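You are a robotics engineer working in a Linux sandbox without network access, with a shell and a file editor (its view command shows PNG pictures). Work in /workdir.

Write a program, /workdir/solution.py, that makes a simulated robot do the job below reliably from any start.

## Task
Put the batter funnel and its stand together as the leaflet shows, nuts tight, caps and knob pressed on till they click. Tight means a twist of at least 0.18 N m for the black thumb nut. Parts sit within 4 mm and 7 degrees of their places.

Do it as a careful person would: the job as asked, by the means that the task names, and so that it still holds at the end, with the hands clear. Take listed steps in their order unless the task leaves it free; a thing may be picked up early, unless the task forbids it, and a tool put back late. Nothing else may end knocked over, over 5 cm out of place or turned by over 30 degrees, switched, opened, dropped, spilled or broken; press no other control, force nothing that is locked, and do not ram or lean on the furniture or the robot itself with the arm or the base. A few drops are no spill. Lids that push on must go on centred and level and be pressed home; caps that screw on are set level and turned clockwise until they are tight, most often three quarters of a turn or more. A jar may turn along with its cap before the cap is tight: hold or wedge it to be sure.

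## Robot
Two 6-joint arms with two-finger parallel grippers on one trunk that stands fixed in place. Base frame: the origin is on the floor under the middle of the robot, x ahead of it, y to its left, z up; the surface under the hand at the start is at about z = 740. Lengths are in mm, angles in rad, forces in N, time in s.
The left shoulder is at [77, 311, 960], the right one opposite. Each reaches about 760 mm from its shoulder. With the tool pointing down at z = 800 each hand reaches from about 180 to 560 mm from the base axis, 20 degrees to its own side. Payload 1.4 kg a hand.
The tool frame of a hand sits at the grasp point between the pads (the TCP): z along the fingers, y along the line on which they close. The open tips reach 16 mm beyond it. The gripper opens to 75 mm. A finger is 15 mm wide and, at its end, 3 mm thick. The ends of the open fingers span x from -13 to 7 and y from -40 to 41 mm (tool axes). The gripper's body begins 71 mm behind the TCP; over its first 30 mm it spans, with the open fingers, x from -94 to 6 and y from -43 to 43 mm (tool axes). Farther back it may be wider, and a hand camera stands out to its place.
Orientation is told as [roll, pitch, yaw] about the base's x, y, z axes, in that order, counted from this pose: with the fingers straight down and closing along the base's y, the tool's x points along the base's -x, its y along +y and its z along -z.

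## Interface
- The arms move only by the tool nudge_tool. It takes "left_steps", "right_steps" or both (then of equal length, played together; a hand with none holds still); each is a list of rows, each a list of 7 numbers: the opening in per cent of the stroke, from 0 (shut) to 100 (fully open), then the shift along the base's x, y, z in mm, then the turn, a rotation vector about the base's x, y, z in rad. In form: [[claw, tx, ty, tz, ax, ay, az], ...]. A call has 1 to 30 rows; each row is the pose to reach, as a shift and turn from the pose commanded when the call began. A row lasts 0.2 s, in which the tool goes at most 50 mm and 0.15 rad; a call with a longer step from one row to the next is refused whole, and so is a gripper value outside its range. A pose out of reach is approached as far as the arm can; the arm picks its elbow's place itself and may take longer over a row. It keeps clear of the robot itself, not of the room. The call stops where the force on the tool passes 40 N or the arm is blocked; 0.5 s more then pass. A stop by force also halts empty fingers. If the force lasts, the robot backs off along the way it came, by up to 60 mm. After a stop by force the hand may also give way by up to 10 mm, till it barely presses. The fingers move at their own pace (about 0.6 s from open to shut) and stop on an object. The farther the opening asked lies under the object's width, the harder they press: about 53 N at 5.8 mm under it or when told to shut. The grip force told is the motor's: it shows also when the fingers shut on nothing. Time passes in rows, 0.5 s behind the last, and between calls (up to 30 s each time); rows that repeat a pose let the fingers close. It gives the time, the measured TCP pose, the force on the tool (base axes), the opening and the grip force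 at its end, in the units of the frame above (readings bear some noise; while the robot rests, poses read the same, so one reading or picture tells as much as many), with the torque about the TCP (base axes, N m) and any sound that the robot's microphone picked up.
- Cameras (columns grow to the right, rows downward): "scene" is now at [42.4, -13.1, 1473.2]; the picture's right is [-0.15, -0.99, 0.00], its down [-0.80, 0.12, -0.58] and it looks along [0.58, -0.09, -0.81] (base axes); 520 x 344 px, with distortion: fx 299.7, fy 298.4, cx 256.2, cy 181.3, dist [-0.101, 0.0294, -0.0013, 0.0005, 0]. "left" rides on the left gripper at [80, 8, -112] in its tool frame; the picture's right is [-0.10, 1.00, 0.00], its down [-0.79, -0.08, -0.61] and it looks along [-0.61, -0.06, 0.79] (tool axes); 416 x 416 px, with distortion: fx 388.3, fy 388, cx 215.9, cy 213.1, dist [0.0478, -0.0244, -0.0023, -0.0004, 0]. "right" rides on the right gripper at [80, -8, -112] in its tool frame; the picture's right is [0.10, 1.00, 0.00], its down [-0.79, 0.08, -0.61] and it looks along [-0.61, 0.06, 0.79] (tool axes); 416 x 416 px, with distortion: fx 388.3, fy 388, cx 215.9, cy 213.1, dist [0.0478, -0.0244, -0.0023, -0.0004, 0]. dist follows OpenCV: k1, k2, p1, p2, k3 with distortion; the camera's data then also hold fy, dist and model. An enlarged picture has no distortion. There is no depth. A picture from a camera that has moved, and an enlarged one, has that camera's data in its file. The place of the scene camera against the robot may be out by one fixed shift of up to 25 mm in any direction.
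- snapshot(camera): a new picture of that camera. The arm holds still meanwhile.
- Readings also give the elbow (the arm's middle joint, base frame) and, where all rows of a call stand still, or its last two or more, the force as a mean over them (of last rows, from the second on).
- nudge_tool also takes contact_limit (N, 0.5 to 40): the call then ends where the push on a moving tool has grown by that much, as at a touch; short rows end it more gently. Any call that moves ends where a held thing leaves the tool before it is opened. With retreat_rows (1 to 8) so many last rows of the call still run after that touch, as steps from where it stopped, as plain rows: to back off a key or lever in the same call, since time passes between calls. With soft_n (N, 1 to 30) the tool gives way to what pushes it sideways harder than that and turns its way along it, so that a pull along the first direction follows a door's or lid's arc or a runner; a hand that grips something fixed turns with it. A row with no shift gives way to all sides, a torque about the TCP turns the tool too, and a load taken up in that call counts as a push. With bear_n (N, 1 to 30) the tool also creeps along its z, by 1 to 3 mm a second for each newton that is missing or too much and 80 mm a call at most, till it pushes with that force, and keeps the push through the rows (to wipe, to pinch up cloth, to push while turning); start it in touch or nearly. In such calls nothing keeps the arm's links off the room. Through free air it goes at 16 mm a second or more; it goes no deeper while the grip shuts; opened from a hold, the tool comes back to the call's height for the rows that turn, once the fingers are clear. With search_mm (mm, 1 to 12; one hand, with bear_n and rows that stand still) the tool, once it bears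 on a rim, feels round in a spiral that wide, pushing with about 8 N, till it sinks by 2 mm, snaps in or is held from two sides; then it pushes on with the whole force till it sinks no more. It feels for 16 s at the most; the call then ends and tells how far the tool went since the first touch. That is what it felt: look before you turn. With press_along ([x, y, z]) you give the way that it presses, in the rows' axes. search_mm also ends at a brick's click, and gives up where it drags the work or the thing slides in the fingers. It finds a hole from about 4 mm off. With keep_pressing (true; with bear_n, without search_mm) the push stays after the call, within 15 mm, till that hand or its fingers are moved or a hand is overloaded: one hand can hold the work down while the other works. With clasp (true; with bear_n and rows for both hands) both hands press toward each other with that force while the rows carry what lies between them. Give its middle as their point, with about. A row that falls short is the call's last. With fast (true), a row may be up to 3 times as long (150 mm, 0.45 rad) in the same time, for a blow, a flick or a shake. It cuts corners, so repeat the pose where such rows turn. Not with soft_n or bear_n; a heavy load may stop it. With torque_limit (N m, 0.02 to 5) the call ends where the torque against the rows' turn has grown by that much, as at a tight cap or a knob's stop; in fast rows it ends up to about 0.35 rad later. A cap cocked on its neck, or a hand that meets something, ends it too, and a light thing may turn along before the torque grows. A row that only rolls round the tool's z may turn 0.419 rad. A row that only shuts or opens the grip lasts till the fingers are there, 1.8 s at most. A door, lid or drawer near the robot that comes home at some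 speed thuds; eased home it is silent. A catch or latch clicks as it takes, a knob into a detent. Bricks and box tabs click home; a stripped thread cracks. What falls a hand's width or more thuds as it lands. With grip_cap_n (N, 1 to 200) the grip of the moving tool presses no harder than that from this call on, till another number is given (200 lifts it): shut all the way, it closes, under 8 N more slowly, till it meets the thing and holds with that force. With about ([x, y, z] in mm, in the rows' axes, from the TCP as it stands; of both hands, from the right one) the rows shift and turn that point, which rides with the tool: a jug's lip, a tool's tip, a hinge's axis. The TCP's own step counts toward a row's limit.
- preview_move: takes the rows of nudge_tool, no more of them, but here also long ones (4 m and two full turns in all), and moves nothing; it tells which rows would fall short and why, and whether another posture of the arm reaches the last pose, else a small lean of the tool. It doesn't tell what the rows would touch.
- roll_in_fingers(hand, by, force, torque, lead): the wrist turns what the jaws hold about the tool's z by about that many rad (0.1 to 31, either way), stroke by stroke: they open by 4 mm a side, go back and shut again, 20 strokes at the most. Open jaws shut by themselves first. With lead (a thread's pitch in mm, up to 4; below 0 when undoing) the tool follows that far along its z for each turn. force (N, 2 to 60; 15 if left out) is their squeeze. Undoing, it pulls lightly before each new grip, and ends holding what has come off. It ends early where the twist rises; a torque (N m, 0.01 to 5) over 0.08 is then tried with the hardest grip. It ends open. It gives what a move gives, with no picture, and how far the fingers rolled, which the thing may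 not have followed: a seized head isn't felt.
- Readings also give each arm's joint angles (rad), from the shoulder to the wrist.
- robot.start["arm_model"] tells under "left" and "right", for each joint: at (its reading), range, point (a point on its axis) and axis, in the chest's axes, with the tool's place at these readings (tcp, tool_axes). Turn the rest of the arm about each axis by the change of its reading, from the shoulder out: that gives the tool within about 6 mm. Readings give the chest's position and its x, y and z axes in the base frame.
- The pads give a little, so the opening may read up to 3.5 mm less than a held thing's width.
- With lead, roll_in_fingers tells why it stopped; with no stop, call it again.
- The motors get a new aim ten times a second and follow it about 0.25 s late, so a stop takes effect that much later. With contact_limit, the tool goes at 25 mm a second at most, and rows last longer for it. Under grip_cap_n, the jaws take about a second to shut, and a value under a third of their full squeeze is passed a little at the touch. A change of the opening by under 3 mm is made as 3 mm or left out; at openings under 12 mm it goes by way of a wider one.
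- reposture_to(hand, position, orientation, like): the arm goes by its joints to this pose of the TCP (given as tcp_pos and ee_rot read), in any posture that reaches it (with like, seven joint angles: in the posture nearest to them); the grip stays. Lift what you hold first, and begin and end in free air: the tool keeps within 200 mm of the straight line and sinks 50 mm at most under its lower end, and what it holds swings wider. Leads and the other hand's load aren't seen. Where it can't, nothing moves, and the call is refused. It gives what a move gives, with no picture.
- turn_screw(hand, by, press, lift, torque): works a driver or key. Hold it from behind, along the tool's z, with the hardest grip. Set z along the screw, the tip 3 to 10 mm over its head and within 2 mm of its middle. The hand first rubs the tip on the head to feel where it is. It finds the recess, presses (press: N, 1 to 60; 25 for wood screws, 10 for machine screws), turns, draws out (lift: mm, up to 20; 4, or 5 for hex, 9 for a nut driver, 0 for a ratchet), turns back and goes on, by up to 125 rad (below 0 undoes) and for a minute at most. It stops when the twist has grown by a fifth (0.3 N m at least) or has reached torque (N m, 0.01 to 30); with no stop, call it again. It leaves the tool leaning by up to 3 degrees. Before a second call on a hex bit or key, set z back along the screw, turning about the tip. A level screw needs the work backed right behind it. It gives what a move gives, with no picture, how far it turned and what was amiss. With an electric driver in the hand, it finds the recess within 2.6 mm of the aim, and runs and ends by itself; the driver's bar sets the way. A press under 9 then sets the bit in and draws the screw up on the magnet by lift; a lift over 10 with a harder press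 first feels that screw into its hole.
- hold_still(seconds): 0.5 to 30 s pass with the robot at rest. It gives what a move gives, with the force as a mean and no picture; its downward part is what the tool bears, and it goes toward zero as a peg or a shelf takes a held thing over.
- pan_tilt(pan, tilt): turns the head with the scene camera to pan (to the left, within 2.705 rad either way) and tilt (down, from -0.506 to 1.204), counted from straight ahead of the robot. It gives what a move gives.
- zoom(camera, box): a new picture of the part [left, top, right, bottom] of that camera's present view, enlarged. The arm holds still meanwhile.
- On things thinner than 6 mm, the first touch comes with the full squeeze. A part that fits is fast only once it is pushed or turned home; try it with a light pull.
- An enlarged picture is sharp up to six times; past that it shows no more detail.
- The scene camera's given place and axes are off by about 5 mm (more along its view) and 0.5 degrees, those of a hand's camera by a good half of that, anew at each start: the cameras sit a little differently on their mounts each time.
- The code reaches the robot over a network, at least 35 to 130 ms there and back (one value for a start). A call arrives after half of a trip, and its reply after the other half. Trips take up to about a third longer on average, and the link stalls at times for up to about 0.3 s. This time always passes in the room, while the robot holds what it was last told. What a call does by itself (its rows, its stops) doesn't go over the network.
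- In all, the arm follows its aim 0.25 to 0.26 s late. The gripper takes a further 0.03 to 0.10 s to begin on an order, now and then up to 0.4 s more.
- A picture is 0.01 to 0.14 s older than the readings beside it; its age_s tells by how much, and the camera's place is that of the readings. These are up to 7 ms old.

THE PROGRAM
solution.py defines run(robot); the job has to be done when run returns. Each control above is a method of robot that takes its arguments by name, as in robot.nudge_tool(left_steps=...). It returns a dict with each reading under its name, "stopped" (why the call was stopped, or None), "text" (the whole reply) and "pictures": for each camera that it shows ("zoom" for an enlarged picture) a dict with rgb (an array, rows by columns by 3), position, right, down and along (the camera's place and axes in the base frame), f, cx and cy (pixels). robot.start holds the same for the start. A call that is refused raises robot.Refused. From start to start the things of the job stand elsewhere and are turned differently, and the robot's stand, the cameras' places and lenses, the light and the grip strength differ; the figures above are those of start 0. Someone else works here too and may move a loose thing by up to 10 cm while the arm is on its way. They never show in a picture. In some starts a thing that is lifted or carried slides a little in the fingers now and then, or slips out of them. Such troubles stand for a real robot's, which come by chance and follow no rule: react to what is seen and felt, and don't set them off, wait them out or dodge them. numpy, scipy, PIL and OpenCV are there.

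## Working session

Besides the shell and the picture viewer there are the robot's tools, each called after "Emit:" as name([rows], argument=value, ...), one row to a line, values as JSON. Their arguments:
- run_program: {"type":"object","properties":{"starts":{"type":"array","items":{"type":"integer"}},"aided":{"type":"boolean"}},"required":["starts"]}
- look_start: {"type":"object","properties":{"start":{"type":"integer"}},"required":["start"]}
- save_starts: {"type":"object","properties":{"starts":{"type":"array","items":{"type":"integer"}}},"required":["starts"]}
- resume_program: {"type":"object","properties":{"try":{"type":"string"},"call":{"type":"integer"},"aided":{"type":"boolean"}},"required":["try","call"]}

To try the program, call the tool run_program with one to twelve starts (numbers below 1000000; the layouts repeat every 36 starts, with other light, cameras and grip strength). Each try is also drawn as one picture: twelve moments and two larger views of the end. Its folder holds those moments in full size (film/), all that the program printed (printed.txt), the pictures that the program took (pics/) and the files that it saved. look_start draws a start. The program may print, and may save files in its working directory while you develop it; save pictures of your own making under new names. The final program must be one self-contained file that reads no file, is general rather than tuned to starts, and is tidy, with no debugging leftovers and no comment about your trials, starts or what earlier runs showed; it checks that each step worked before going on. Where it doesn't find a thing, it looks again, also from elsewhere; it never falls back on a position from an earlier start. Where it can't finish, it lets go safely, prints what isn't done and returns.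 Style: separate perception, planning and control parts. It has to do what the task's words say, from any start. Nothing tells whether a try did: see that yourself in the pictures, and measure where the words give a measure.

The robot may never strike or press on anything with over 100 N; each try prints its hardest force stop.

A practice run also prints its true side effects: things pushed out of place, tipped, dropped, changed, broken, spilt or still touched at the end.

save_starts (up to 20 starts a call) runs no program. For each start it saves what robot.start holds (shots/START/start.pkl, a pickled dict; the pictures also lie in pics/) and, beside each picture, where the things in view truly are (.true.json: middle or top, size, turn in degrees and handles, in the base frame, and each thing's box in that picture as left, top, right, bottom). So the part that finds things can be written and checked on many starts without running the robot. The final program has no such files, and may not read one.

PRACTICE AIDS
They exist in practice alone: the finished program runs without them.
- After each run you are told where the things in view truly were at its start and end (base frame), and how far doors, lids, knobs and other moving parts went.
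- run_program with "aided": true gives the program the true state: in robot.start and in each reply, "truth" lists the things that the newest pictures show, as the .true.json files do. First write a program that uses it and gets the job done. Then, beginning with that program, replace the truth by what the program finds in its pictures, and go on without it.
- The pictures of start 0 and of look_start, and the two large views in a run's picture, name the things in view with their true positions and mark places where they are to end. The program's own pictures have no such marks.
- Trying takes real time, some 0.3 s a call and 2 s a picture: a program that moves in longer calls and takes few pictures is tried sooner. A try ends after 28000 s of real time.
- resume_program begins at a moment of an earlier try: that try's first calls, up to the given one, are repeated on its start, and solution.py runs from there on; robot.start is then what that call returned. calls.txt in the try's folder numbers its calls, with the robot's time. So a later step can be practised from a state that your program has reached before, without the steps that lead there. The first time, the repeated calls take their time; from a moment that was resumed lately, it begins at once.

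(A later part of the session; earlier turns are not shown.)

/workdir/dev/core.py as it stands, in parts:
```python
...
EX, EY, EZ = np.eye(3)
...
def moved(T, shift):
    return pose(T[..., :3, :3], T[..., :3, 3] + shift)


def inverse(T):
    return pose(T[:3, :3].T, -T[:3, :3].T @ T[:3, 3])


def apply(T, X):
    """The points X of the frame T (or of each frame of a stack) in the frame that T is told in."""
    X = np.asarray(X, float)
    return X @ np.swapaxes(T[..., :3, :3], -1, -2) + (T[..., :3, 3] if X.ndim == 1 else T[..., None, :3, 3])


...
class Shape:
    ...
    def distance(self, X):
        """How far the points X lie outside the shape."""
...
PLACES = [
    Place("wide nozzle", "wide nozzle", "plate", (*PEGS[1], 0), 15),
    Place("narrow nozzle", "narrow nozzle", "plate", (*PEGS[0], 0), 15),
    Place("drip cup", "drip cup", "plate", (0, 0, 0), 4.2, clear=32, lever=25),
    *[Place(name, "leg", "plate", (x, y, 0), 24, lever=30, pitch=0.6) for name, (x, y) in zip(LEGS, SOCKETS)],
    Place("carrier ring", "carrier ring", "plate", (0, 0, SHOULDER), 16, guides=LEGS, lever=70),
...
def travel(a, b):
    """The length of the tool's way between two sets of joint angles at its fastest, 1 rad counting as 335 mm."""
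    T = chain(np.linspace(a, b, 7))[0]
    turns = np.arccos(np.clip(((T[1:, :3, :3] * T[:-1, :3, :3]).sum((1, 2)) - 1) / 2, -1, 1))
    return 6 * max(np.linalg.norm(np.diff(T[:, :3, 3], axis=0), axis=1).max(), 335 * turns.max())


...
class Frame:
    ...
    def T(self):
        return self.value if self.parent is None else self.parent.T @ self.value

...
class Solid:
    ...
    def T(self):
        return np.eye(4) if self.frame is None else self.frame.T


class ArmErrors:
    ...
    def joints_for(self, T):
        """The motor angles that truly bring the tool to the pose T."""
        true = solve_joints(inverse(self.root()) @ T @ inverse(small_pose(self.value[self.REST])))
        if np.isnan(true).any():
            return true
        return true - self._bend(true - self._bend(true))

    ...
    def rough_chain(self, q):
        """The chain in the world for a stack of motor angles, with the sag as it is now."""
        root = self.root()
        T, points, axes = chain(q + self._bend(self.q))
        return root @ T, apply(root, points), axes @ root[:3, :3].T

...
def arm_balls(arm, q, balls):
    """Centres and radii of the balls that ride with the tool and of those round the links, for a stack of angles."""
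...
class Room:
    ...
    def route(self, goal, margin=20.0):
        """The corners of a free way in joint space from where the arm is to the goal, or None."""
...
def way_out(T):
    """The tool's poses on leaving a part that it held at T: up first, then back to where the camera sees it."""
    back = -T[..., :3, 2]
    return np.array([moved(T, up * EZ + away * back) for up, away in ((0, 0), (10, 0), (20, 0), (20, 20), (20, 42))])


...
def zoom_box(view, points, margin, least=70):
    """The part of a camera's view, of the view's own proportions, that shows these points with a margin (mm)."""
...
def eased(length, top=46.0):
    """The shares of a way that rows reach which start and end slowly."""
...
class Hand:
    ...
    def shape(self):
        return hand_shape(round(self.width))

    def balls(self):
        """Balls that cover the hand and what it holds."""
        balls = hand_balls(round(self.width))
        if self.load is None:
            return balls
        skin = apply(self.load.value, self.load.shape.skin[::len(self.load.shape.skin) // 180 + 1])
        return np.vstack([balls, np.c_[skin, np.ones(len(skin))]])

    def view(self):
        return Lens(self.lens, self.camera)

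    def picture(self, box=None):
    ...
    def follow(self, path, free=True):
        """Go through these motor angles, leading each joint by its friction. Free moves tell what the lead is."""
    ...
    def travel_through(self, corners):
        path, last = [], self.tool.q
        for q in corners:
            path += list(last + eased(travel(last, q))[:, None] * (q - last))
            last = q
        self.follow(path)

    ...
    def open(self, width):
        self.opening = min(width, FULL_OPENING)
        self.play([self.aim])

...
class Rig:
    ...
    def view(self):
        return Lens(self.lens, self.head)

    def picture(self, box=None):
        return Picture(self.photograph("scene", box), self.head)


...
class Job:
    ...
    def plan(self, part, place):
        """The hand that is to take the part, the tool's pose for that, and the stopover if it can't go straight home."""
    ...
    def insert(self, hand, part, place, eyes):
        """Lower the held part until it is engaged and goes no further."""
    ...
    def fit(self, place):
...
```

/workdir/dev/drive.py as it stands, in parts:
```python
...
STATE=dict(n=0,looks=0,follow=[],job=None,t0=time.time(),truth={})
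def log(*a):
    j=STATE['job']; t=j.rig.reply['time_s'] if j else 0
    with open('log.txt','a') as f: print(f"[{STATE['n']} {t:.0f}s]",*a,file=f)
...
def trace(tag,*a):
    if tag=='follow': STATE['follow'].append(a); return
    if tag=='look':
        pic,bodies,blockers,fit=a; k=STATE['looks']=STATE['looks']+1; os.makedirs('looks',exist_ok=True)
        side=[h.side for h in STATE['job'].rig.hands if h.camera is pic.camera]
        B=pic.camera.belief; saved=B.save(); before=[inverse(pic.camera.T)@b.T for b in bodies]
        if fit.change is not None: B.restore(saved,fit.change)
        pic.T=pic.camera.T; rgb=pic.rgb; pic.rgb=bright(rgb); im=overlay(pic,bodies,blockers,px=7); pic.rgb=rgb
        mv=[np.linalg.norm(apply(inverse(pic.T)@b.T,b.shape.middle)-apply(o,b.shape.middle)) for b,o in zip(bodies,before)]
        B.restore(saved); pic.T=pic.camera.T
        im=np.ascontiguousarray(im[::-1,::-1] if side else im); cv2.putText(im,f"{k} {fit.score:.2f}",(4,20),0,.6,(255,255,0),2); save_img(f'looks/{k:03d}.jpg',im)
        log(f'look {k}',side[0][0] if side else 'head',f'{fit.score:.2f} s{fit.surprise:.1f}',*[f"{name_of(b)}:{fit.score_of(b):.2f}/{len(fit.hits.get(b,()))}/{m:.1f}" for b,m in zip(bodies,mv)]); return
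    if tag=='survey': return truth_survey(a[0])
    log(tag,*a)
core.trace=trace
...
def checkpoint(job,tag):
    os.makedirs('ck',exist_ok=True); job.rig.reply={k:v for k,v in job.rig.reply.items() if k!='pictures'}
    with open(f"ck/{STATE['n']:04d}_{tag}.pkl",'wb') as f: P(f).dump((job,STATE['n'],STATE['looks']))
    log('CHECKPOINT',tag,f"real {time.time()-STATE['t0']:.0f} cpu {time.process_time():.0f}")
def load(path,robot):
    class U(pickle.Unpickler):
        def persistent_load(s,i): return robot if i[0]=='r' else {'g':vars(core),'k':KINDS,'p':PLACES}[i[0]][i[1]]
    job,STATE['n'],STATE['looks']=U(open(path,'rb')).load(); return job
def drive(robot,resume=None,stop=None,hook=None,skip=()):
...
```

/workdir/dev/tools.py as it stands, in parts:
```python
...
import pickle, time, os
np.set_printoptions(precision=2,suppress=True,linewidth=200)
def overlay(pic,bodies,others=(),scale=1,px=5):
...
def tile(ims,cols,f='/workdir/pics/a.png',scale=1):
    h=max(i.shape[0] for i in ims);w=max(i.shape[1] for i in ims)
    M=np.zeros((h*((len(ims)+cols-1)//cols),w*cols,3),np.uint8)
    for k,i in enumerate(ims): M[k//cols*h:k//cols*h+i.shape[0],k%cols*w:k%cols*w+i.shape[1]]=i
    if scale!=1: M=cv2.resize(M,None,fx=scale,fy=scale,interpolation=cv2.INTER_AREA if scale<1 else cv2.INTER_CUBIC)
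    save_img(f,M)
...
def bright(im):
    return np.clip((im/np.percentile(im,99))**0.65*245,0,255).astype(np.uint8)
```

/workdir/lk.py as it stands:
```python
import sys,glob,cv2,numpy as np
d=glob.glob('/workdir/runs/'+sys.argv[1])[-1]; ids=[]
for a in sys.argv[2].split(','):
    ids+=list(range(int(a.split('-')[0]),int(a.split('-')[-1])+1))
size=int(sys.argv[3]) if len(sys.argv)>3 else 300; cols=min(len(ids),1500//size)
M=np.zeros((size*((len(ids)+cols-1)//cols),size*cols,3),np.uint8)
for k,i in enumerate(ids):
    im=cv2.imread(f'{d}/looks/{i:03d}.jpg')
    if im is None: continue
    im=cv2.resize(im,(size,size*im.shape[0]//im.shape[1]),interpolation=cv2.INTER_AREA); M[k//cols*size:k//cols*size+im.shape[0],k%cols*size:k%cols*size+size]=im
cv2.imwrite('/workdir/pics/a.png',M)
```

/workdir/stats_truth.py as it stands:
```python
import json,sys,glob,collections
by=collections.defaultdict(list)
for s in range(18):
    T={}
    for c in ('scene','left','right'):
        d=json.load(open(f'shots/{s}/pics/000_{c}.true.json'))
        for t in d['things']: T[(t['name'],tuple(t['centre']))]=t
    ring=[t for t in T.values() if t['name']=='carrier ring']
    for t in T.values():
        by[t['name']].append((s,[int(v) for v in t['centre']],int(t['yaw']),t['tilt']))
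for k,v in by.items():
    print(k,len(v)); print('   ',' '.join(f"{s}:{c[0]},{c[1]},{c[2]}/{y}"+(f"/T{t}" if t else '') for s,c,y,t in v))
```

View /workdir/runs/010_start13/film.png

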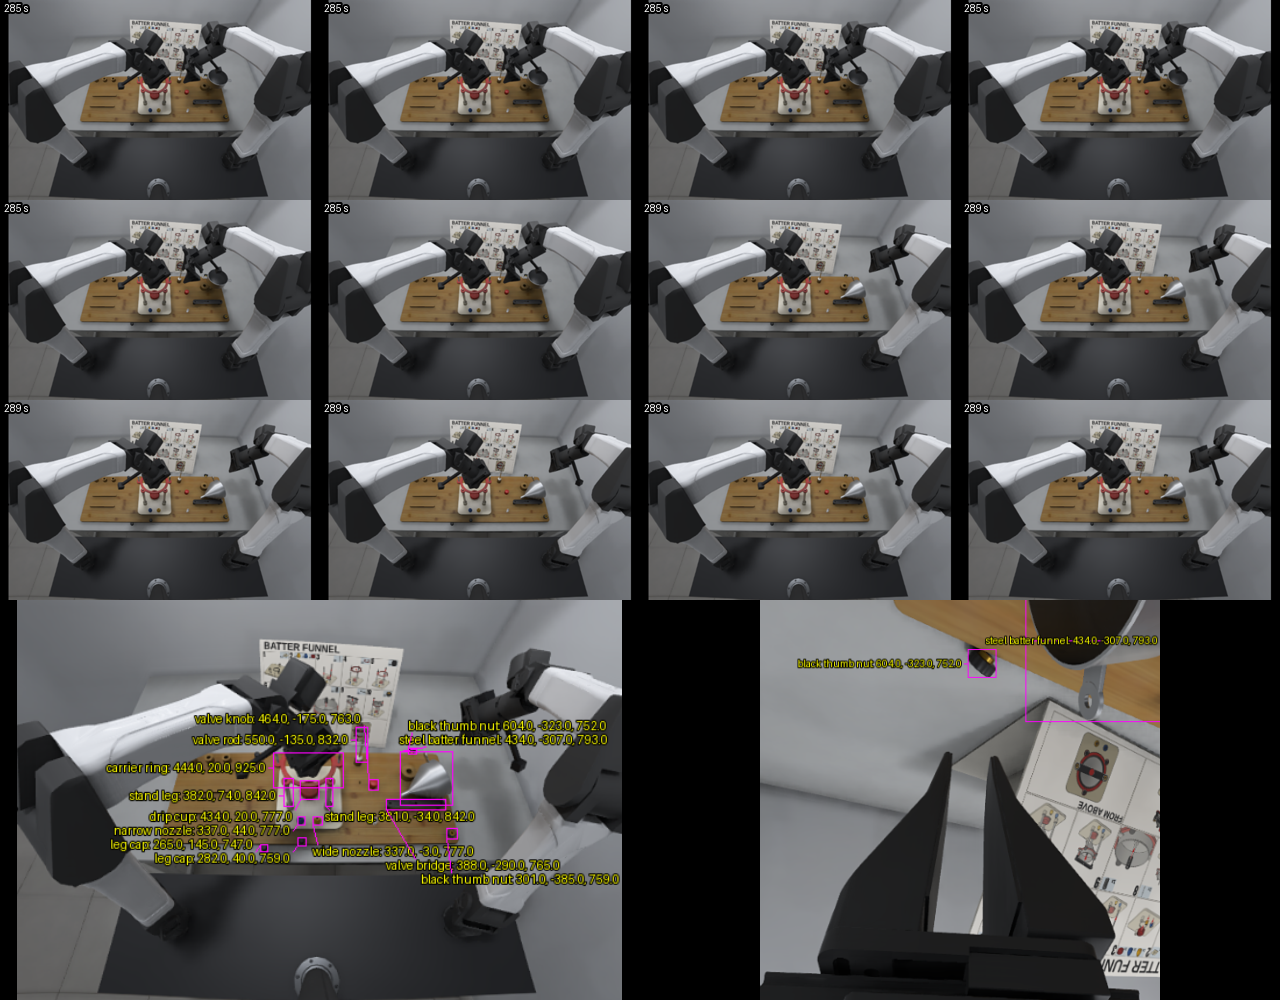

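```bash
cd /workdir/dev; cat > off.py <<'E'
from drive import *
import drive as D
class Dummy:
    Refused=Exception
def off(path):
    return load(glob.glob('/workdir/runs/'+path)[0],Dummy())
E
cat > t9.py <<'E'
from off import *
job=off('010_start13/ck/0249_10.pkl'); place=PLACES[10]
part=[p for p in job.scene.parts if p.kind.name=='funnel'][0]
hand,tool,_=job.plan(part,place)
print('funnel',part.T[:3,3],'tool',tool[:3,3],tool[:3,2],tool[:3,0])
print('now',hand.T[:3,3],hand.T[:3,2])
room=job.room(hand); goal=hand.tool.joints_for(way_out(tool)[-1]); c=room.route(goal); last=hand.tool.q
for q in c:
    Q=last+eased(travel(last,q))[:,None]*(q-last)
    ce,ra=arm_balls(hand.tool,Q,room.balls)
    for k in range(len(Q)):
        d=part.shape.distance(apply(inverse(part.T),ce[k]))-ra; i=d.argmin()
        print(hand.tool.rough_chain(Q[k])[0][:3,3],round(d.min(),1),i,room.balls[i] if i<len(room.balls) else '',Q[k])
    last=q; print('--')
F=pickle.load(open('/workdir/runs/010_start13/follow.pkl','rb')); print(F[0][-3:-1])
E
python3 t9.py; cat ../runs/010_start13/calls.txt | tail -3
```

```text
funnel [  58. -352.  752.] tool [  77.17 -402.63  877.7 ] [ 0.46  0.2  -0.87] [-0.8  -0.34 -0.5 ]
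now [  -8.68 -144.24  973.97] [-0.02  0.71 -0.7 ]
[  -4.44 -150.9   971.59] 96.0 112 [  86.    0. -119.   26.] [0.21 0.35 1.53 1.04 0.77 1.17]
[   5.03 -167.84  967.78] 94.2 112 [  86.    0. -119.   26.] [0.17 0.35 1.53 1.02 0.74 1.12]
[  18.18 -194.66  962.28] 93.3 112 [  86.    0. -119.   26.] [0.12 0.36 1.53 0.99 0.69 1.05]
[  29.62 -222.39  957.2 ] 86.4 7 [  5.38 -39.12  14.5    1.62] [0.06 0.37 1.53 0.96 0.64 0.98]
[  39.27 -250.91  952.52] 65.8 7 [  5.38 -39.12  14.5    1.62] [0.01 0.37 1.53 0.92 0.59 0.91]
[  47.08 -280.1   948.21] 52.0 7 [  5.38 -39.12  14.5    1.62] [-0.05  0.38  1.54  0.89  0.54  0.84]
[  53.   -309.83  944.26] 52.4 7 [  5.38 -39.12  14.5    1.62] [-0.1   0.39  1.54  0.85  0.49  0.77]
[  57.   -339.98  940.66] 47.1 6 [ 5.38 39.12 14.5   1.62] [-0.16  0.39  1.54  0.82  0.44  0.7 ]
[  59.06 -370.41  937.38] 41.9 7 [  5.38 -39.12  14.5    1.62] [-0.21  0.4   1.54  0.79  0.39  0.63]
[  59.34 -392.36  935.22] 45.6 7 [  5.38 -39.12  14.5    1.62] [-0.25  0.41  1.55  0.76  0.36  0.58]
[  59.01 -405.69  933.99] 50.5 6 [ 5.38 39.12 14.5   1.62] [-0.27  0.41  1.55  0.75  0.34  0.55]
[  58.81 -410.36  933.57] 48.0 6 [ 5.38 39.12 14.5   1.62] [-0.28  0.41  1.55  0.74  0.33  0.54]
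--
(array([-0.29,  0.43,  1.56,  0.74,  0.32,  0.53]), array([-0.28,  0.41,  1.55,  0.75,  0.33,  0.54]))
249 285.4 s snapshot
250 288.8 s nudge_tool
251 288.8 s snapshot
```

```bash
cd /workdir; cat > solution.py <<'E'
import sys
sys.path.insert(0,'/workdir/dev')
from drive import *
def hook(job):
    place=PLACES[10]; part=[p for p in job.scene.parts if p.kind.name=='funnel'][0]
    hand,tool,_=job.plan(part,place); goal=hand.tool.joints_for(way_out(tool)[-1]); q0=hand.tool.q; ims=[]
    box=zoom_box(job.rig.view(),apply(part.T,part.shape.corners),110)
    for s in np.linspace(0,1,12):
        hand.follow([q0+s*(goal-q0)]); ims.append(bright(job.rig.picture(box).rgb))
        log(s,hand.T[:3,3],[(t['centre'],t.get('tilt')) for t in STATE['last_truth'] if 'funnel' in t['name']])
    tile(ims,4,scale=.6)
def run(robot): drive(robot,resume='008_start13/ck/0249_end.pkl',hook=hook)
E
```

```text
(no output)
```

Emit:
resume_program(try="008_start13", call=249, aided=true)

```text
start 13: the program ran to its end; ended at 297 s after 24 calls; force stops 0; side effects: none; picture: runs/011_start13/film.png
truly, at the start (base frame, mm): stand leg middle [560.0, 347.0, 828.0], turned -90.0 degrees; stand leg middle [560.0, 289.0, 828.0], turned -90.0 degrees; drip cup middle [287.0, 300.0, 763.0], turned 82.0 degrees; narrow nozzle middle [362.0, 197.0, 763.0], turned 5.0 degrees; wide nozzle middle [278.0, 0.0, 763.0], turned -15.0 degrees; carrier ring middle [413.0, 330.0, 785.0], turned -90.0 degrees; steel batter funnel middle [493.0, -332.0, 815.0], turned -97.0 degrees; valve rod middle [550.0, -135.0, 832.0], turned -90.0 degrees; valve bridge middle [390.0, -290.0, 765.0], turned -90.0 degrees; leg cap middle [265.0, 145.0, 747.0], turned -96.0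 degrees; leg cap middle [580.0, 193.0, 759.0], turned -110.0 degrees; leg cap middle [282.0, 40.0, 759.0], turned 117.0 degrees; black thumb nut middle [301.0, -385.0, 759.0], turned -106.0 degrees; valve knob middle [464.0, -175.0, 763.0], turned 163.0 degrees; enamel foot plate middle [422.0, 20.0, 771.0], turned -90.0 degrees; bamboo parts board middle [435.0, 20.0, 758.0], turned -90.0 degrees
truly, at the end (base frame, mm): stand leg middle [381.0, -34.0, 842.0], turned -148.0 degrees; stand leg middle [381.0, 74.0, 842.0], turned -135.0 degrees; stand leg middle [511.0, 20.0, 842.0], turned -120.0 degrees; drip cup middle [434.0, 20.0, 777.0], turned 0.0 degrees; narrow nozzle middle [337.0, 44.0, 777.0], turned -29.0 degrees; wide nozzle middle [337.0, -3.0, 777.0], turned -17.0 degrees; carrier ring middle [444.0, 20.0, 925.0], turned -90.0 degrees; steel batter funnel middle [493.0, -332.0, 815.0], turned -97.0 degrees; valve rod middle [550.0, -135.0, 832.0], turned -90.0 degrees; valve spring middle [338.0, -168.0, 765.0], turned -42.0 degrees; valve bridge middle [390.0, -290.0, 765.0], turned -90.0 degrees; leg cap middle [265.0, 145.0, 747.0], turned -96.0 degrees; leg cap middle [282.0, 40.0, 759.0], turned 117.0 degrees; black thumb nut middle [604.0, -323.0, 752.0], turned -139.0 degrees; black thumb nut middle [301.0, -385.0, 759.0], turned -106.0 degrees; valve knob middle [464.0, -175.0, 763.0], turned 163.0 degrees
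```

```bash
cd /workdir; cat runs/011_start13/log.txt | cut -c1-200
```

```text
[249 285s] plan funnel right 6.8 30.0 True
[251 287s] 0.0 [  -8.88 -143.86  974.23] [([493.0, -332.0, 815.0], 0)]
[253 287s] 0.09090909090909091 [   4.42 -165.41  970.71] [([493.0, -332.0, 815.0], 0)]
[255 288s] 0.18181818181818182 [  13.63 -189.13  960.25] [([493.0, -332.0, 815.0], 0)]
[257 289s] 0.2727272727272727 [  27.55 -211.13  963.33] [([493.0, -332.0, 815.0], 0)]
[259 290s] 0.36363636363636365 [  32.91 -234.36  954.76] [([493.0, -332.0, 815.0], 0)]
[261 291s] 0.4545454545454546 [  41.3  -257.75  951.29] [([493.0, -332.0, 815.0], 0)]
[263 292s] 0.5454545454545454 [  49.45 -282.84  948.15] [([493.0, -332.0, 815.0], 0)]
[265 293s] 0.6363636363636364 [  52.03 -308.63  944.22] [([493.0, -332.0, 815.0], 0)]
[267 294s] 0.7272727272727273 [  53.5  -333.72  940.87] [([493.0, -332.0, 815.0], 0)]
[269 294s] 0.8181818181818182 [  58.36 -359.59  938.46] [([493.0, -332.0, 815.0], 0)]
[271 296s] 0.9090909090909092 [  58.5  -386.3   935.57] [([493.0, -332.0, 815.0], 0)]
[273 296s] 1.0 [  58.41 -409.01  935.15] [([493.0, -332.0, 815.0], 0)]
```

View /workdir/pics/a.png

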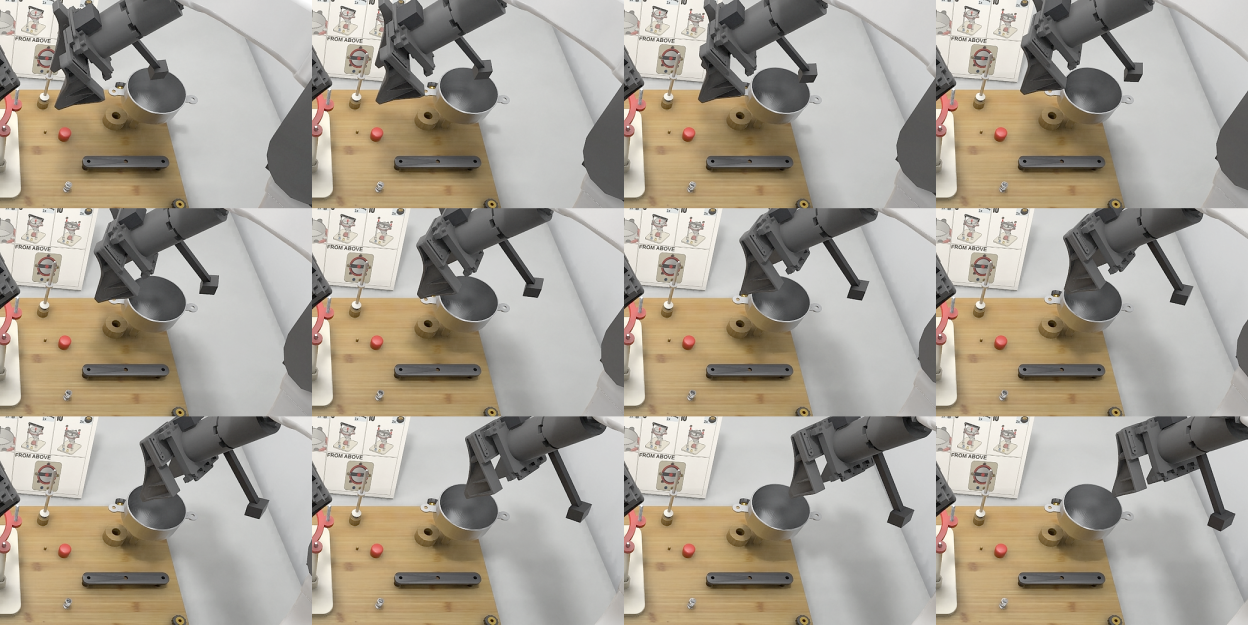

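```bash
cd /workdir; cat > solution.py <<'E'
import sys
sys.path.insert(0,'/workdir/dev')
from drive import *
def hook(job):
    place=PLACES[10]; part=[p for p in job.scene.parts if p.kind.name=='funnel'][0]
    hand,tool,_=job.plan(part,place); ims=[]
    box=zoom_box(job.rig.view(),apply(part.T,part.shape.corners),110)
    hand.opening=15.2
    up=hand.tool.joints_for(moved(hand.T,40*EZ)); high=hand.tool.joints_for(moved(way_out(tool)[-1],50*EZ))
    for qs in ([up],[high],[hand.tool.joints_for(way_out(tool)[-1])]):
        hand.travel_through(qs); ims.append(bright(job.rig.picture(box).rgb))
        log(hand.T[:3,3],[(t['centre'],t.get('tilt')) for t in STATE['last_truth'] if 'funnel' in t['name']])
    tile(ims,4,scale=.6)
def run(robot): drive(robot,resume='008_start13/ck/0249_end.pkl',hook=hook)
E
```

```text
(no output)
```

Emit:
resume_program(try="008_start13", call=249, aided=true)

```text
start 13: the program ran to its end; ended at 292 s after 6 calls; force stops 0; side effects: none; picture: runs/012_start13/film.png
truly, at the start (base frame, mm): stand leg middle [560.0, 347.0, 828.0], turned -90.0 degrees; stand leg middle [560.0, 289.0, 828.0], turned -90.0 degrees; drip cup middle [287.0, 300.0, 763.0], turned 82.0 degrees; narrow nozzle middle [362.0, 197.0, 763.0], turned 5.0 degrees; wide nozzle middle [278.0, 0.0, 763.0], turned -15.0 degrees; carrier ring middle [413.0, 330.0, 785.0], turned -90.0 degrees; steel batter funnel middle [493.0, -332.0, 815.0], turned -97.0 degrees; valve rod middle [550.0, -135.0, 832.0], turned -90.0 degrees; valve bridge middle [390.0, -290.0, 765.0], turned -90.0 degrees; leg cap middle [265.0, 145.0, 747.0], turned -96.0 degrees; leg cap middle [580.0, 193.0, 759.0], turned -110.0 degrees; leg cap middle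 [282.0, 40.0, 759.0], turned 117.0 degrees; black thumb nut middle [301.0, -385.0, 759.0], turned -106.0 degrees; valve knob middle [464.0, -175.0, 763.0], turned 163.0 degrees; enamel foot plate middle [422.0, 20.0, 771.0], turned -90.0 degrees; bamboo parts board middle [435.0, 20.0, 758.0], turned -90.0 degrees
truly, at the end (base frame, mm): stand leg middle [381.0, -34.0, 842.0], turned -148.0 degrees; stand leg middle [381.0, 74.0, 842.0], turned -135.0 degrees; stand leg middle [511.0, 20.0, 842.0], turned -120.0 degrees; drip cup middle [434.0, 20.0, 777.0], turned 0.0 degrees; narrow nozzle middle [337.0, 44.0, 777.0], turned -29.0 degrees; wide nozzle middle [337.0, -3.0, 777.0], turned -17.0 degrees; carrier ring middle [444.0, 20.0, 925.0], turned -90.0 degrees; steel batter funnel middle [493.0, -332.0, 815.0], turned -97.0 degrees; valve rod middle [550.0, -135.0, 832.0], turned -90.0 degrees; valve spring middle [338.0, -168.0, 765.0], turned -42.0 degrees; valve bridge middle [390.0, -290.0, 765.0], turned -90.0 degrees; leg cap middle [265.0, 145.0, 747.0], turned -96.0 degrees; leg cap middle [282.0, 40.0, 759.0], turned 117.0 degrees; black thumb nut middle [604.0, -323.0, 752.0], turned -139.0 degrees; black thumb nut middle [301.0, -385.0, 759.0], turned -106.0 degrees; valve knob middle [464.0, -175.0, 763.0], turned 163.0 degrees
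```

```bash
cd /workdir; cat runs/012_start13/log.txt | cut -c1-200
```

```text
[249 285s] plan funnel right 6.8 30.0 True
[251 287s] [  -7.07 -145.67 1012.26] [([493.0, -332.0, 815.0], 0)]
[253 290s] [  58.12 -407.83  984.48] [([493.0, -332.0, 815.0], 0)]
[255 292s] [  59.18 -410.7   935.66] [([493.0, -332.0, 815.0], 0)]
```

```bash
cd /workdir; cat > solution.py <<'E'
import sys
sys.path.insert(0,'/workdir/dev')
from drive import *
def hook(job):
    place=PLACES[10]; part=[p for p in job.scene.parts if p.kind.name=='funnel'][0]
    hand,tool,_=job.plan(part,place); ims=[]
    box=zoom_box(job.rig.view(),apply(part.T,part.shape.corners),110)
    hand.opening=15.2
    q0=hand.tool.q; goal=hand.tool.joints_for(way_out(tool)[-1]); e=eased(travel(q0,goal))
    path=list(q0+e[:,None]*(goal-q0))
    for qs in (path[:7],path[7:]):
        hand.follow(qs); ims.append(bright(job.rig.picture(box).rgb))
        log(hand.T[:3,3],[(t['centre'],t.get('tilt')) for t in STATE['last_truth'] if 'funnel' in t['name']])
    for qs in ([q0],[goal],[q0],[goal]):
        hand.travel_through(qs); ims.append(bright(job.rig.picture(box).rgb))
        log(hand.T[:3,3],[(t['centre'],t.get('tilt')) for t in STATE['last_truth'] if 'funnel' in t['name']])
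    tile(ims,3,scale=.6)
def run(robot): drive(robot,resume='008_start13/ck/0249_end.pkl',hook=hook)
E
```

```text
(no output)
```

Emit:
resume_program(try="008_start13", call=249, aided=true)

```text
start 13: the program ran to its end; ended at 302 s after 12 calls; force stops 0; side effects: none; picture: runs/013_start13/film.png
truly, at the start (base frame, mm): stand leg middle [560.0, 347.0, 828.0], turned -90.0 degrees; stand leg middle [560.0, 289.0, 828.0], turned -90.0 degrees; drip cup middle [287.0, 300.0, 763.0], turned 82.0 degrees; narrow nozzle middle [362.0, 197.0, 763.0], turned 5.0 degrees; wide nozzle middle [278.0, 0.0, 763.0], turned -15.0 degrees; carrier ring middle [413.0, 330.0, 785.0], turned -90.0 degrees; steel batter funnel middle [493.0, -332.0, 815.0], turned -97.0 degrees; valve rod middle [550.0, -135.0, 832.0], turned -90.0 degrees; valve bridge middle [390.0, -290.0, 765.0], turned -90.0 degrees; leg cap middle [265.0, 145.0, 747.0], turned -96.0 degrees; leg cap middle [580.0, 193.0, 759.0], turned -110.0 degrees; leg cap middle [282.0, 40.0, 759.0], turned 117.0 degrees; black thumb nut middle [301.0, -385.0, 759.0], turned -106.0 degrees; valve knob middle [464.0, -175.0, 763.0], turned 163.0 degrees; enamel foot plate middle [422.0, 20.0, 771.0], turned -90.0 degrees; bamboo parts board middle [435.0, 20.0, 758.0], turned -90.0 degrees
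truly, at the end (base frame, mm): stand leg middle [381.0, -34.0, 842.0], turned -148.0 degrees; stand leg middle [382.0, 74.0, 842.0], turned -135.0 degrees; stand leg middle [511.0, 20.0, 842.0], turned -120.0 degrees; drip cup middle [434.0, 20.0, 777.0], turned 0.0 degrees; narrow nozzle middle [337.0, 44.0, 777.0], turned -29.0 degrees; wide nozzle middle [337.0, -3.0, 777.0], turned -17.0 degrees; carrier ring middle [444.0, 20.0, 925.0], turned -90.0 degrees; steel batter funnel middle [394.0, -285.0, 789.0], turned -150.0 degrees; valve rod middle [550.0, -135.0, 832.0], turned -90.0 degrees; valve spring middle [338.0, -168.0, 765.0], turned -42.0 degrees; valve bridge middle [342.0, -285.0, 765.0], turned -91.0 degrees; leg cap middle [265.0, 145.0, 747.0], turned -96.0 degrees; leg cap middle [282.0, 40.0, 759.0], turned 117.0 degrees; black thumb nut middle [604.0, -323.0, 752.0], turned -139.0 degrees; black thumb nut middle [301.0, -385.0, 759.0], turned -106.0 degrees; valve knob middle [464.0, -175.0, 763.0], turned 163.0 degrees
```

```bash
cd /workdir; cat $(ls -d runs/*_start13 | tail -1)/log.txt | cut -c1-200
```

```text
[249 285s] plan funnel right 6.8 30.0 True
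[251 288s] [  53.68 -310.13  946.23] [([493.0, -332.0, 815.0], 0)]
[253 289s] [  58.51 -409.82  932.16] [([429.0, -301.0, 789.0], 62)]
[255 292s] [  -5.32 -142.82  981.4 ] [([394.0, -285.0, 789.0], 62)]
[257 296s] [  54.92 -410.6   926.17] [([394.0, -285.0, 789.0], 62)]
[259 299s] [  -8.03 -144.07  976.12] [([394.0, -285.0, 789.0], 62)]
[261 302s] [  56.58 -407.72  927.81] [([394.0, -285.0, 789.0], 62)]
```

```bash
cd /workdir
cat > solution.py <<'E'
import sys
sys.path.insert(0,'/workdir/dev')
from drive import *
def hook(job):
    place=PLACES[10]; part=[p for p in job.scene.parts if p.kind.name=='funnel'][0]
    hand,tool,_=job.plan(part,place)
    hand.opening=15.2
    up=hand.tool.joints_for(moved(hand.T,40*EZ)); high=hand.tool.joints_for(moved(way_out(tool)[-1],50*EZ))
    for qs in ([up],[high],[hand.tool.joints_for(way_out(tool)[-1])]): hand.travel_through(qs)
    for k in (10,11,12,13):
        checkpoint(job,str(k)); log('=====',PLACES[k].name); job.fit(PLACES[k])
    checkpoint(job,'end')
def run(robot): drive(robot,resume='008_start13/ck/0249_end.pkl',hook=hook)
E
cat > lg.sh <<'E'
#!/bin/bash
# lg.sh [pattern] [from]: newest run's log, compact
d=$(ls -d /workdir/runs/${1:-*} | tail -1); echo $d; tail -n +${2:-1} $d/log.txt | grep -v "^  File\|^    " | cut -c1-${3:-170}
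E
chmod +x lg.sh; sed -i "s/else: out.append//; s/^    log(tag,\*a)$/    log(tag,*[round(float(v),2) if isinstance(v,(float,np.floating)) else v for v in a])/" dev/drive.py; sed -i 's/precision=2/precision=1/' dev/tools.py
```

```text
(no output)
```

Emit:
resume_program(try="008_start13", call=249, aided=true)

```text
start 13: the program ran to its end; ended at 292 s after 5 calls; force stops 0; side effects: none; picture: runs/014_start13/film.png
truly, at the start (base frame, mm): stand leg middle [560.0, 347.0, 828.0], turned -90.0 degrees; stand leg middle [560.0, 289.0, 828.0], turned -90.0 degrees; drip cup middle [287.0, 300.0, 763.0], turned 82.0 degrees; narrow nozzle middle [362.0, 197.0, 763.0], turned 5.0 degrees; wide nozzle middle [278.0, 0.0, 763.0], turned -15.0 degrees; carrier ring middle [413.0, 330.0, 785.0], turned -90.0 degrees; steel batter funnel middle [493.0, -332.0, 815.0], turned -97.0 degrees; valve rod middle [550.0, -135.0, 832.0], turned -90.0 degrees; valve bridge middle [390.0, -290.0, 765.0], turned -90.0 degrees; leg cap middle [265.0, 145.0, 747.0], turned -96.0 degrees; leg cap middle [580.0, 193.0, 759.0], turned -110.0 degrees; leg cap middle [282.0, 40.0, 759.0], turned 117.0 degrees; black thumb nut middle [301.0, -385.0, 759.0], turned -106.0 degrees; valve knob middle [464.0, -175.0, 763.0], turned 163.0 degrees; enamel foot plate middle [422.0, 20.0, 771.0], turned -90.0 degrees; bamboo parts board middle [435.0, 20.0, 758.0], turned -90.0 degrees
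truly, at the end (base frame, mm): stand leg middle [381.0, -34.0, 842.0], turned -148.0 degrees; stand leg middle [382.0, 74.0, 842.0], turned -135.0 degrees; stand leg middle [511.0, 20.0, 842.0], turned -120.0 degrees; drip cup middle [434.0, 20.0, 777.0], turned 0.0 degrees; narrow nozzle middle [337.0, 44.0, 777.0], turned -29.0 degrees; wide nozzle middle [337.0, -3.0, 777.0], turned -17.0 degrees; carrier ring middle [444.0, 20.0, 925.0], turned -90.0 degrees; steel batter funnel middle [403.0, -280.0, 789.0], turned -150.0 degrees; valve rod middle [550.0, -135.0, 832.0], turned -90.0 degrees; valve spring middle [338.0, -168.0, 765.0], turned -42.0 degrees; valve bridge middle [342.0, -285.0, 765.0], turned -91.0 degrees; leg cap middle [265.0, 145.0, 747.0], turned -96.0 degrees; leg cap middle [282.0, 40.0, 759.0], turned 117.0 degrees; black thumb nut middle [604.0, -323.0, 752.0], turned -139.0 degrees; black thumb nut middle [301.0, -385.0, 759.0], turned -106.0 degrees; valve knob middle [464.0, -175.0, 763.0], turned 163.0 degrees
failed
```

```bash
cd /workdir; ./lg.sh
```

```text
/workdir/runs/014_start13
[249 285s] plan funnel right 6.8 30.0 True
[252 291s] CHECKPOINT 10 real 5 cpu 1
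[252 291s] ===== funnel
[252 291s] plan funnel right 6.8 30.0 True
[254 292s] look 66 r 0.24 s1.9 funnel:0.24/288/2.9
[254 292s] Traceback (most recent call last):
core.Trouble: it isn't where it was seen
```

```bash
cd /workdir; cat > solution.py <<'E'
import sys
sys.path.insert(0,'/workdir/dev')
from drive import *
def run(robot): drive(robot,stop=14,skip=(0,1,2,7,8,9))
E
python3 stats_truth.py 2>/dev/null | head -40 | cut -c1-200
```

```text
stand leg 44
    0:560,355,828/-90 0:560,297,828/-90 0:560,239,828/-90 1:560,305,828/-90 1:560,247,828/-90 1:560,189,828/-90 2:610,455,828/-90 2:610,397,828/-90 2:610,339,828/-90 3:610,347,828/-90 3:610,289,828/-9
drip cup 18
    0:490,120,763/-157 1:542,86,763/-11 2:617,256,763/-105 3:314,63,760/77/T20 4:570,113,763/-167 5:369,210,761/59/T25 6:505,140,763/-90 7:516,178,763/-159 8:488,83,763/153 9:536,67,763/176 10:364,253
narrow nozzle 17
    0:533,-229,763/108 1:366,-285,763/127 2:426,-101,763/-95 3:429,214,763/-149 4:454,-247,763/129 5:386,-22,763/-10 6:320,-175,763/-90 7:433,-176,763/152 8:230,-169,763/105 9:328,-310,763/5 11:491,-2
wide nozzle 18
    0:362,-195,763/40 1:279,-171,763/-148 2:511,-120,763/-138 3:328,-140,763/-172 4:340,-342,763/-13 5:342,-227,750/-101/T90 6:353,-221,763/-176 7:235,127,763/18 8:574,-307,749/-132/T111 9:351,-202,76
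carrier ring 18
    0:413,280,785/-90 1:413,230,785/-90 2:463,380,785/-90 3:463,330,785/-90 4:413,230,785/-90 5:513,280,785/-90 6:413,280,785/-90 7:363,330,785/-90 8:363,230,785/-90 9:463,230,785/-90 10:513,330,785/-
steel batter funnel 15
    0:503,-379,815/81 1:507,-479,815/-90 2:555,-240,815/-90 4:505,-390,815/-90 5:638,-353,815/-69 6:500,-390,815/79 7:482,-310,815/97 8:499,-439,815/-23 9:559,-479,815/-87 11:595,-381,815/-134 12:555,
valve rod 17
    0:550,-185,832/-90 1:550,-235,832/-90 2:600,-85,832/-90 3:600,-135,832/-90 4:550,-235,832/-90 5:650,-185,832/-90 6:550,-185,832/-90 7:500,-135,832/-90 8:500,-235,832/-90 9:600,-235,832/-90 10:650,
valve spring 16
    0:472,-229,765/-170 1:310,-279,765/-24 2:339,31,765/74 3:664,-184,746/-83/T90 4:279,-284,765/-40 5:434,-232,765/-90 6:261,-419,746/-94/T90 7:564,-125,746/-91/T90 8:233,-112,765/-20 9:609,62,765/12
valve bridge 18
    0:390,-340,765/-90 1:398,-456,760/88/T5 2:440,-240,765/-90 3:440,-290,765/-90 4:390,-390,765/-90 5:466,-417,760/104/T5 6:390,-340,765/-90 7:340,-290,765/-90 8:263,-437,760/-173/T5 9:437,-477,760/9
leg cap 53
    0:613,283,747/-24 0:278,-149,759/98 0:330,128,759/-122 1:241,-99,747/104/T180 1:231,122,749/108/T90 1:475,76,759/70 2:338,314,759/26 2:479,265,759/-17 2:328,371,759/28 3:639,191,759/12 3:331,306,7
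black thumb nut 34
    0:320,-300,759/-90 0:323,-413,759/-42 1:320,-350,759/-90 1:336,-481,759/104 2:370,-200,759/-90 2:486,-372,753/0/T90 3:370,-250,759/-90 3:394,-336,759/-136 4:287,-347,759/-117 4:304,-439,759/-23 5:
valve knob 13
    3:408,-171,763/-109 4:252,-208,753/120/T90 5:607,-185,763/-110 6:279,-128,763/-19 8:297,-299,763/-158 9:467,-316,763/-77 10:376,-30,763/-148 11:401,-177,763/118 12:334,105,763/-118 13:464,-175,763
enamel foot plate 6
    3:473,20,771/-90 6:422,-30,771/-90 10:522,20,771/-90 12:473,20,771/-90 13:422,20,771/-90 14:472,20,771/-90
bamboo parts board 1
    13:435,20,758/-90
```

Emit:
run_program(starts=[11,2], aided=true)

```text
start 11: the program ran to its end; ended at 353 s after 312 calls; force stops 0; side effects: none; picture: runs/015_start11/film.png
truly, at the start (base frame, mm): stand leg middle [610.0, 297.0, 828.0], turned -90.0 degrees; stand leg middle [610.0, 239.0, 828.0], turned -90.0 degrees; drip cup middle [507.0, 147.0, 763.0], turned -10.0 degrees; narrow nozzle middle [491.0, -222.0, 763.0], turned -136.0 degrees; wide nozzle middle [337.0, -171.0, 763.0], turned -114.0 degrees; carrier ring middle [463.0, 280.0, 785.0], turned -90.0 degrees; steel batter funnel middle [595.0, -381.0, 815.0], turned -134.0 degrees; valve rod middle [600.0, -185.0, 832.0], turned -90.0 degrees; valve spring middle [356.0, -229.0, 765.0], turned -94.0 degrees; valve bridge middle [440.0, -340.0, 765.0], turned -90.0 degrees; leg cap middle [298.0, -9.0, 747.0], turned -8.0 degrees; leg cap middle [444.0, 129.0, 759.0], turned -5.0 degrees; leg cap middle [607.0, 149.0, 759.0], turned 76.0 degrees; black thumb nut middle [370.0, -300.0, 759.0], turned -90.0 degrees; black thumb nut middle [335.0, -436.0, 759.0], turned -42.0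 degrees; valve knob middle [401.0, -177.0, 763.0], turned 118.0 degrees
truly, at the end (base frame, mm): stand leg middle [431.0, -84.0, 842.0], turned -135.0 degrees; stand leg middle [431.0, 23.0, 842.0], turned -133.0 degrees; stand leg middle [561.0, -30.0, 842.0], turned -120.0 degrees; drip cup middle [507.0, 147.0, 763.0], turned -10.0 degrees; narrow nozzle middle [491.0, -222.0, 763.0], turned -136.0 degrees; wide nozzle middle [337.0, -171.0, 763.0], turned -114.0 degrees; carrier ring middle [494.0, -30.0, 925.0], turned -90.0 degrees; steel batter funnel middle [484.0, -30.0, 866.0], turned -90.0 degrees; valve rod middle [485.0, -30.0, 885.0], turned -75.0 degrees; valve spring middle [485.0, -31.0, 916.0], turned -64.0 degrees; valve bridge middle [485.0, -29.0, 925.0], turned 90.0 degrees; leg cap middle [298.0, -9.0, 747.0], turned -8.0 degrees; leg cap middle [444.0, 129.0, 759.0], turned -5.0 degrees; leg cap middle [607.0, 149.0, 759.0], turned 76.0 degrees; black thumb nut middle [370.0, -300.0, 759.0], turned -90.0 degrees; black thumb nut middle [335.0, -436.0, 759.0], turned -42.0 degrees

start 2: the program ran to its end; ended at 213 s after 168 calls; force stops 0; side effects: dropper funnel is still touched; picture: runs/015_start2/film.png
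truly, at the start (base frame, mm): stand leg middle [610.0, 455.0, 828.0], turned -90.0 degrees; stand leg middle [610.0, 397.0, 828.0], turned -90.0 degrees; stand leg middle [610.0, 339.0, 828.0], turned -90.0 degrees; drip cup middle [617.0, 256.0, 763.0], turned -105.0 degrees; narrow nozzle middle [426.0, -101.0, 763.0], turned -95.0 degrees; wide nozzle middle [511.0, -120.0, 763.0], turned -138.0 degrees; carrier ring middle [463.0, 380.0, 785.0], turned -90.0 degrees; steel batter funnel middle [555.0, -240.0, 815.0], turned -90.0 degrees; valve rod middle [600.0, -85.0, 832.0], turned -90.0 degrees; valve spring middle [339.0, 31.0, 765.0], turned 74.0 degrees; valve bridge middle [440.0, -240.0, 765.0], turned -90.0 degrees; leg cap middle [338.0, 314.0, 759.0], turned 26.0 degrees; leg cap middle [479.0, 265.0, 759.0], turned -17.0 degrees; leg cap middle [328.0, 371.0, 759.0], turned 28.0 degrees; black thumb nut middle [370.0, -200.0, 759.0], turned -90.0 degrees; black thumb nut middle [486.0, -372.0, 753.0], turned 0.0 degrees
truly, at the end (base frame, mm): stand leg middle [431.0, 17.0, 842.0], turned -134.0 degrees; stand leg middle [431.0, 124.0, 842.0], turned -134.0 degrees; drip cup middle [617.0, 256.0, 763.0], turned -105.0 degrees; narrow nozzle middle [426.0, -101.0, 763.0], turned -95.0 degrees; wide nozzle middle [511.0, -120.0, 763.0], turned -138.0 degrees; carrier ring middle [493.0, 70.0, 925.0], turned -90.0 degrees; steel batter funnel middle [545.0, -241.0, 840.0], turned -94.0 degrees; valve rod middle [600.0, -85.0, 832.0], turned -90.0 degrees; valve spring middle [339.0, 31.0, 765.0], turned 74.0 degrees; valve bridge middle [440.0, -240.0, 765.0], turned -90.0 degrees; leg cap middle [338.0, 314.0, 759.0], turned 26.0 degrees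; leg cap middle [479.0, 265.0, 759.0], turned -17.0 degrees; leg cap middle [328.0, 371.0, 759.0], turned 28.0 degrees; black thumb nut middle [370.0, -200.0, 759.0], turned -90.0 degrees; black thumb nut middle [486.0, -372.0, 753.0], turned 0.0 degrees; valve knob middle [549.0, 226.0, 763.0], turned -140.0 degrees
failed
```

```bash
cd /workdir; ./lg.sh 015_start2 | sed -n '/= funnel/,$p'; ./lg.sh 015_start11 | sed -n '/= funnel/,$p' | grep -v steer; grep -c entered runs/015_start*/log.txt; ls runs/015_start11/ck
```

```text
[159 202s] ===== funnel
[159 202s] plan funnel right 7.0 50.0 True
[161 206s] look 43 r 0.74 s1.4 funnel:0.74/330/2.6
[163 208s] steer right [ 0.1 -0.1  0.2  1.8  6.3  0.8] 1
[166 211s] steer right [ 1.2  0.1  2.   0.1 -5.2 -3.6] 1
[167 212s] grip 3.4 58.0
[168 213s] Traceback (most recent call last):
core.Trouble: this grip doesn't reach the place

[184 199s] ===== funnel
[184 199s] plan funnel right 6.8 40.0 True
[186 203s] look 47 r 0.63 s1.8 funnel:0.63/332/3.6
[192 209s] grip 3.0 55.0
[196 219s] look 48 r 0.71 s2.7 funnel:0.73/313/4.4 carrier ring:0.52/41/1.4
[198 224s] look 49 l 0.70 s5.6 funnel:0.75/457/3.9 carrier ring:0.61/262/1.2
[203 228s] look 50 r 0.70 s2.4 funnel:0.72/314/0.1 carrier ring:0.65/95/0.8
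[204 228s] look 51 l 0.58 s3.3 funnel:0.56/326/1.4 carrier ring:0.91/25/0.1
[210 233s] entered 29.54 [  4.1   1.4 -29.5   0.   -0.    0. ]
[211 235s] down -0.27 [2.7, 1.8, 2.1]
[215 238s] look 52 r 0.63 s2.5 funnel:0.66/230/3.1 carrier ring:0.57/86/0.4
[216 238s] look 53 l 0.68 s2.1 funnel:0.65/168/1.4 carrier ring:0.76/85/0.2
[216 238s] fitted funnel [ 1.  -1.4 -1.4] [-0. -0.  1.]
[216 238s] CHECKPOINT 11 real 286 cpu 10
[216 238s] ===== valve rod
[216 238s] plan valve rod right 6.3 40.0 True
[218 241s] look 54 r 0.96 s1.1 valve rod:0.96/83/3.3
[224 247s] grip 5.9 29.2
[228 256s] look 55 r 0.96 s0.3 valve rod:0.96/126/1.1 funnel:0.00/0/0.0
[230 261s] look 56 l 0.80 s5.8 valve rod:0.83/122/2.4 funnel:0.80/325/3.6
[235 265s] look 57 r 0.58 s4.3 valve rod:0.94/201/0.2 funnel:0.37/347/2.3
[236 265s] look 58 l 0.58 s4.3 valve rod:0.96/109/1.0 funnel:0.50/539/0.6
[242 271s] entered 18.14 [  0.8  -1.3 -18.1   0.   -0.   -0. ]
[243 272s] down 3.0 [1.1, 1.9, 6.1]
[247 276s] look 59 r 0.54 s2.4 valve rod:0.85/60/2.1 funnel:0.46/232/0.8
[248 276s] look 60 l 0.69 s4.6 valve rod:0.79/89/5.0 funnel:0.67/418/0.4
[248 276s] fitted valve rod [3.2 3.  3.8] [-0. -0.  1.]
[248 276s] CHECKPOINT 12 real 331 cpu 11
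[248 276s] ===== spring
[248 276s] plan spring right 6.1 40.0 True
[250 280s] look 61 r 0.55 s1.5 spring:0.55/264/1.3
[257 287s] grip 12.4 13.2
[260 292s] look 62 r 0.59 s1.4 spring:0.81/106/2.5 valve rod:0.28/74/0.1
[262 294s] look 63 l 0.58 s2.5 spring:0.50/66/0.2 valve rod:0.65/84/0.7
[266 296s] look 64 r 0.88 s3.0 spring:0.84/104/0.0 valve rod:0.94/75/0.8
[267 296s] look 65 l 0.60 s2.0 spring:0.47/65/0.3 valve rod:0.69/82/0.3
[273 302s] entered 49.07 [  1.5  -2.  -49.1   0.   -0.    0. ]
[274 304s] down -0.45 [1.1, 1.0, 3.0]
[278 308s] look 66 r 0.59 s2.4 spring:0.50/181/2.5 valve rod:0.68/173/0.7
[279 308s] look 67 l 0.47 s4.8 spring:0.56/190/3.3 valve rod:0.35/141/0.4
[279 308s] fitted spring [ 0.8 -0.3  0.6] [0. 0. 1.]
[279 308s] CHECKPOINT 13 real 372 cpu 12
[279 308s] ===== bridge
[279 308s] plan bridge right 7.1 40.0 True
[281 314s] look 68 r 0.87 s1.8 bridge:0.87/225/3.6
[288 320s] grip 25.1 55.0
[293 334s] look 69 r 0.63 s4.0 bridge:0.76/353/1.3 carrier ring:0.22/54/1.9 valve rod:0.00/0/2.1 funnel:0.50/164/2.2
[295 339s] look 70 l 0.66 s6.7 bridge:0.81/322/1.1 carrier ring:0.72/475/0.9 valve rod:0.68/71/1.1 funnel:0.46/410/1.1
[299 342s] look 71 r 0.55 s2.9 bridge:0.61/364/0.2 carrier ring:0.22/53/0.6 valve rod:0.00/0/0.7 funnel:0.53/179/0.7
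[300 342s] look 72 l 0.65 s2.9 bridge:0.84/329/0.3 carrier ring:0.69/495/0.2 valve rod:0.65/64/0.3 funnel:0.43/400/0.3
[306 348s] entered 29.43 [ -1.    1.6 -29.4   0.    0.    0. ]
[307 349s] down 1.03 [4.3, 1.1, 1.9]
[311 353s] look 73 r 0.83 s3.8 bridge:0.87/179/0.6 carrier ring:0.77/135/1.8
[312 353s] look 74 l 0.78 s3.0 bridge:0.89/371/1.1 carrier ring:0.70/477/0.1
[312 353s] fitted bridge [0.  0.6 0.7] [-0. -0.  1.]
[312 353s] CHECKPOINT end real 421 cpu 14
runs/015_start11/log.txt:10
runs/015_start2/log.txt:4
0035_3.pkl
0076_4.pkl
0122_5.pkl
0155_6.pkl
0184_10.pkl
0216_11.pkl
0248_12.pkl
0279_13.pkl
0312_end.pkl
```

```bash
cd /workdir; python3 lk.py 015_start11 47-49,52-56,58-60,62,63,65-67,69,70,73,74 300
```

```text
(no output)
```

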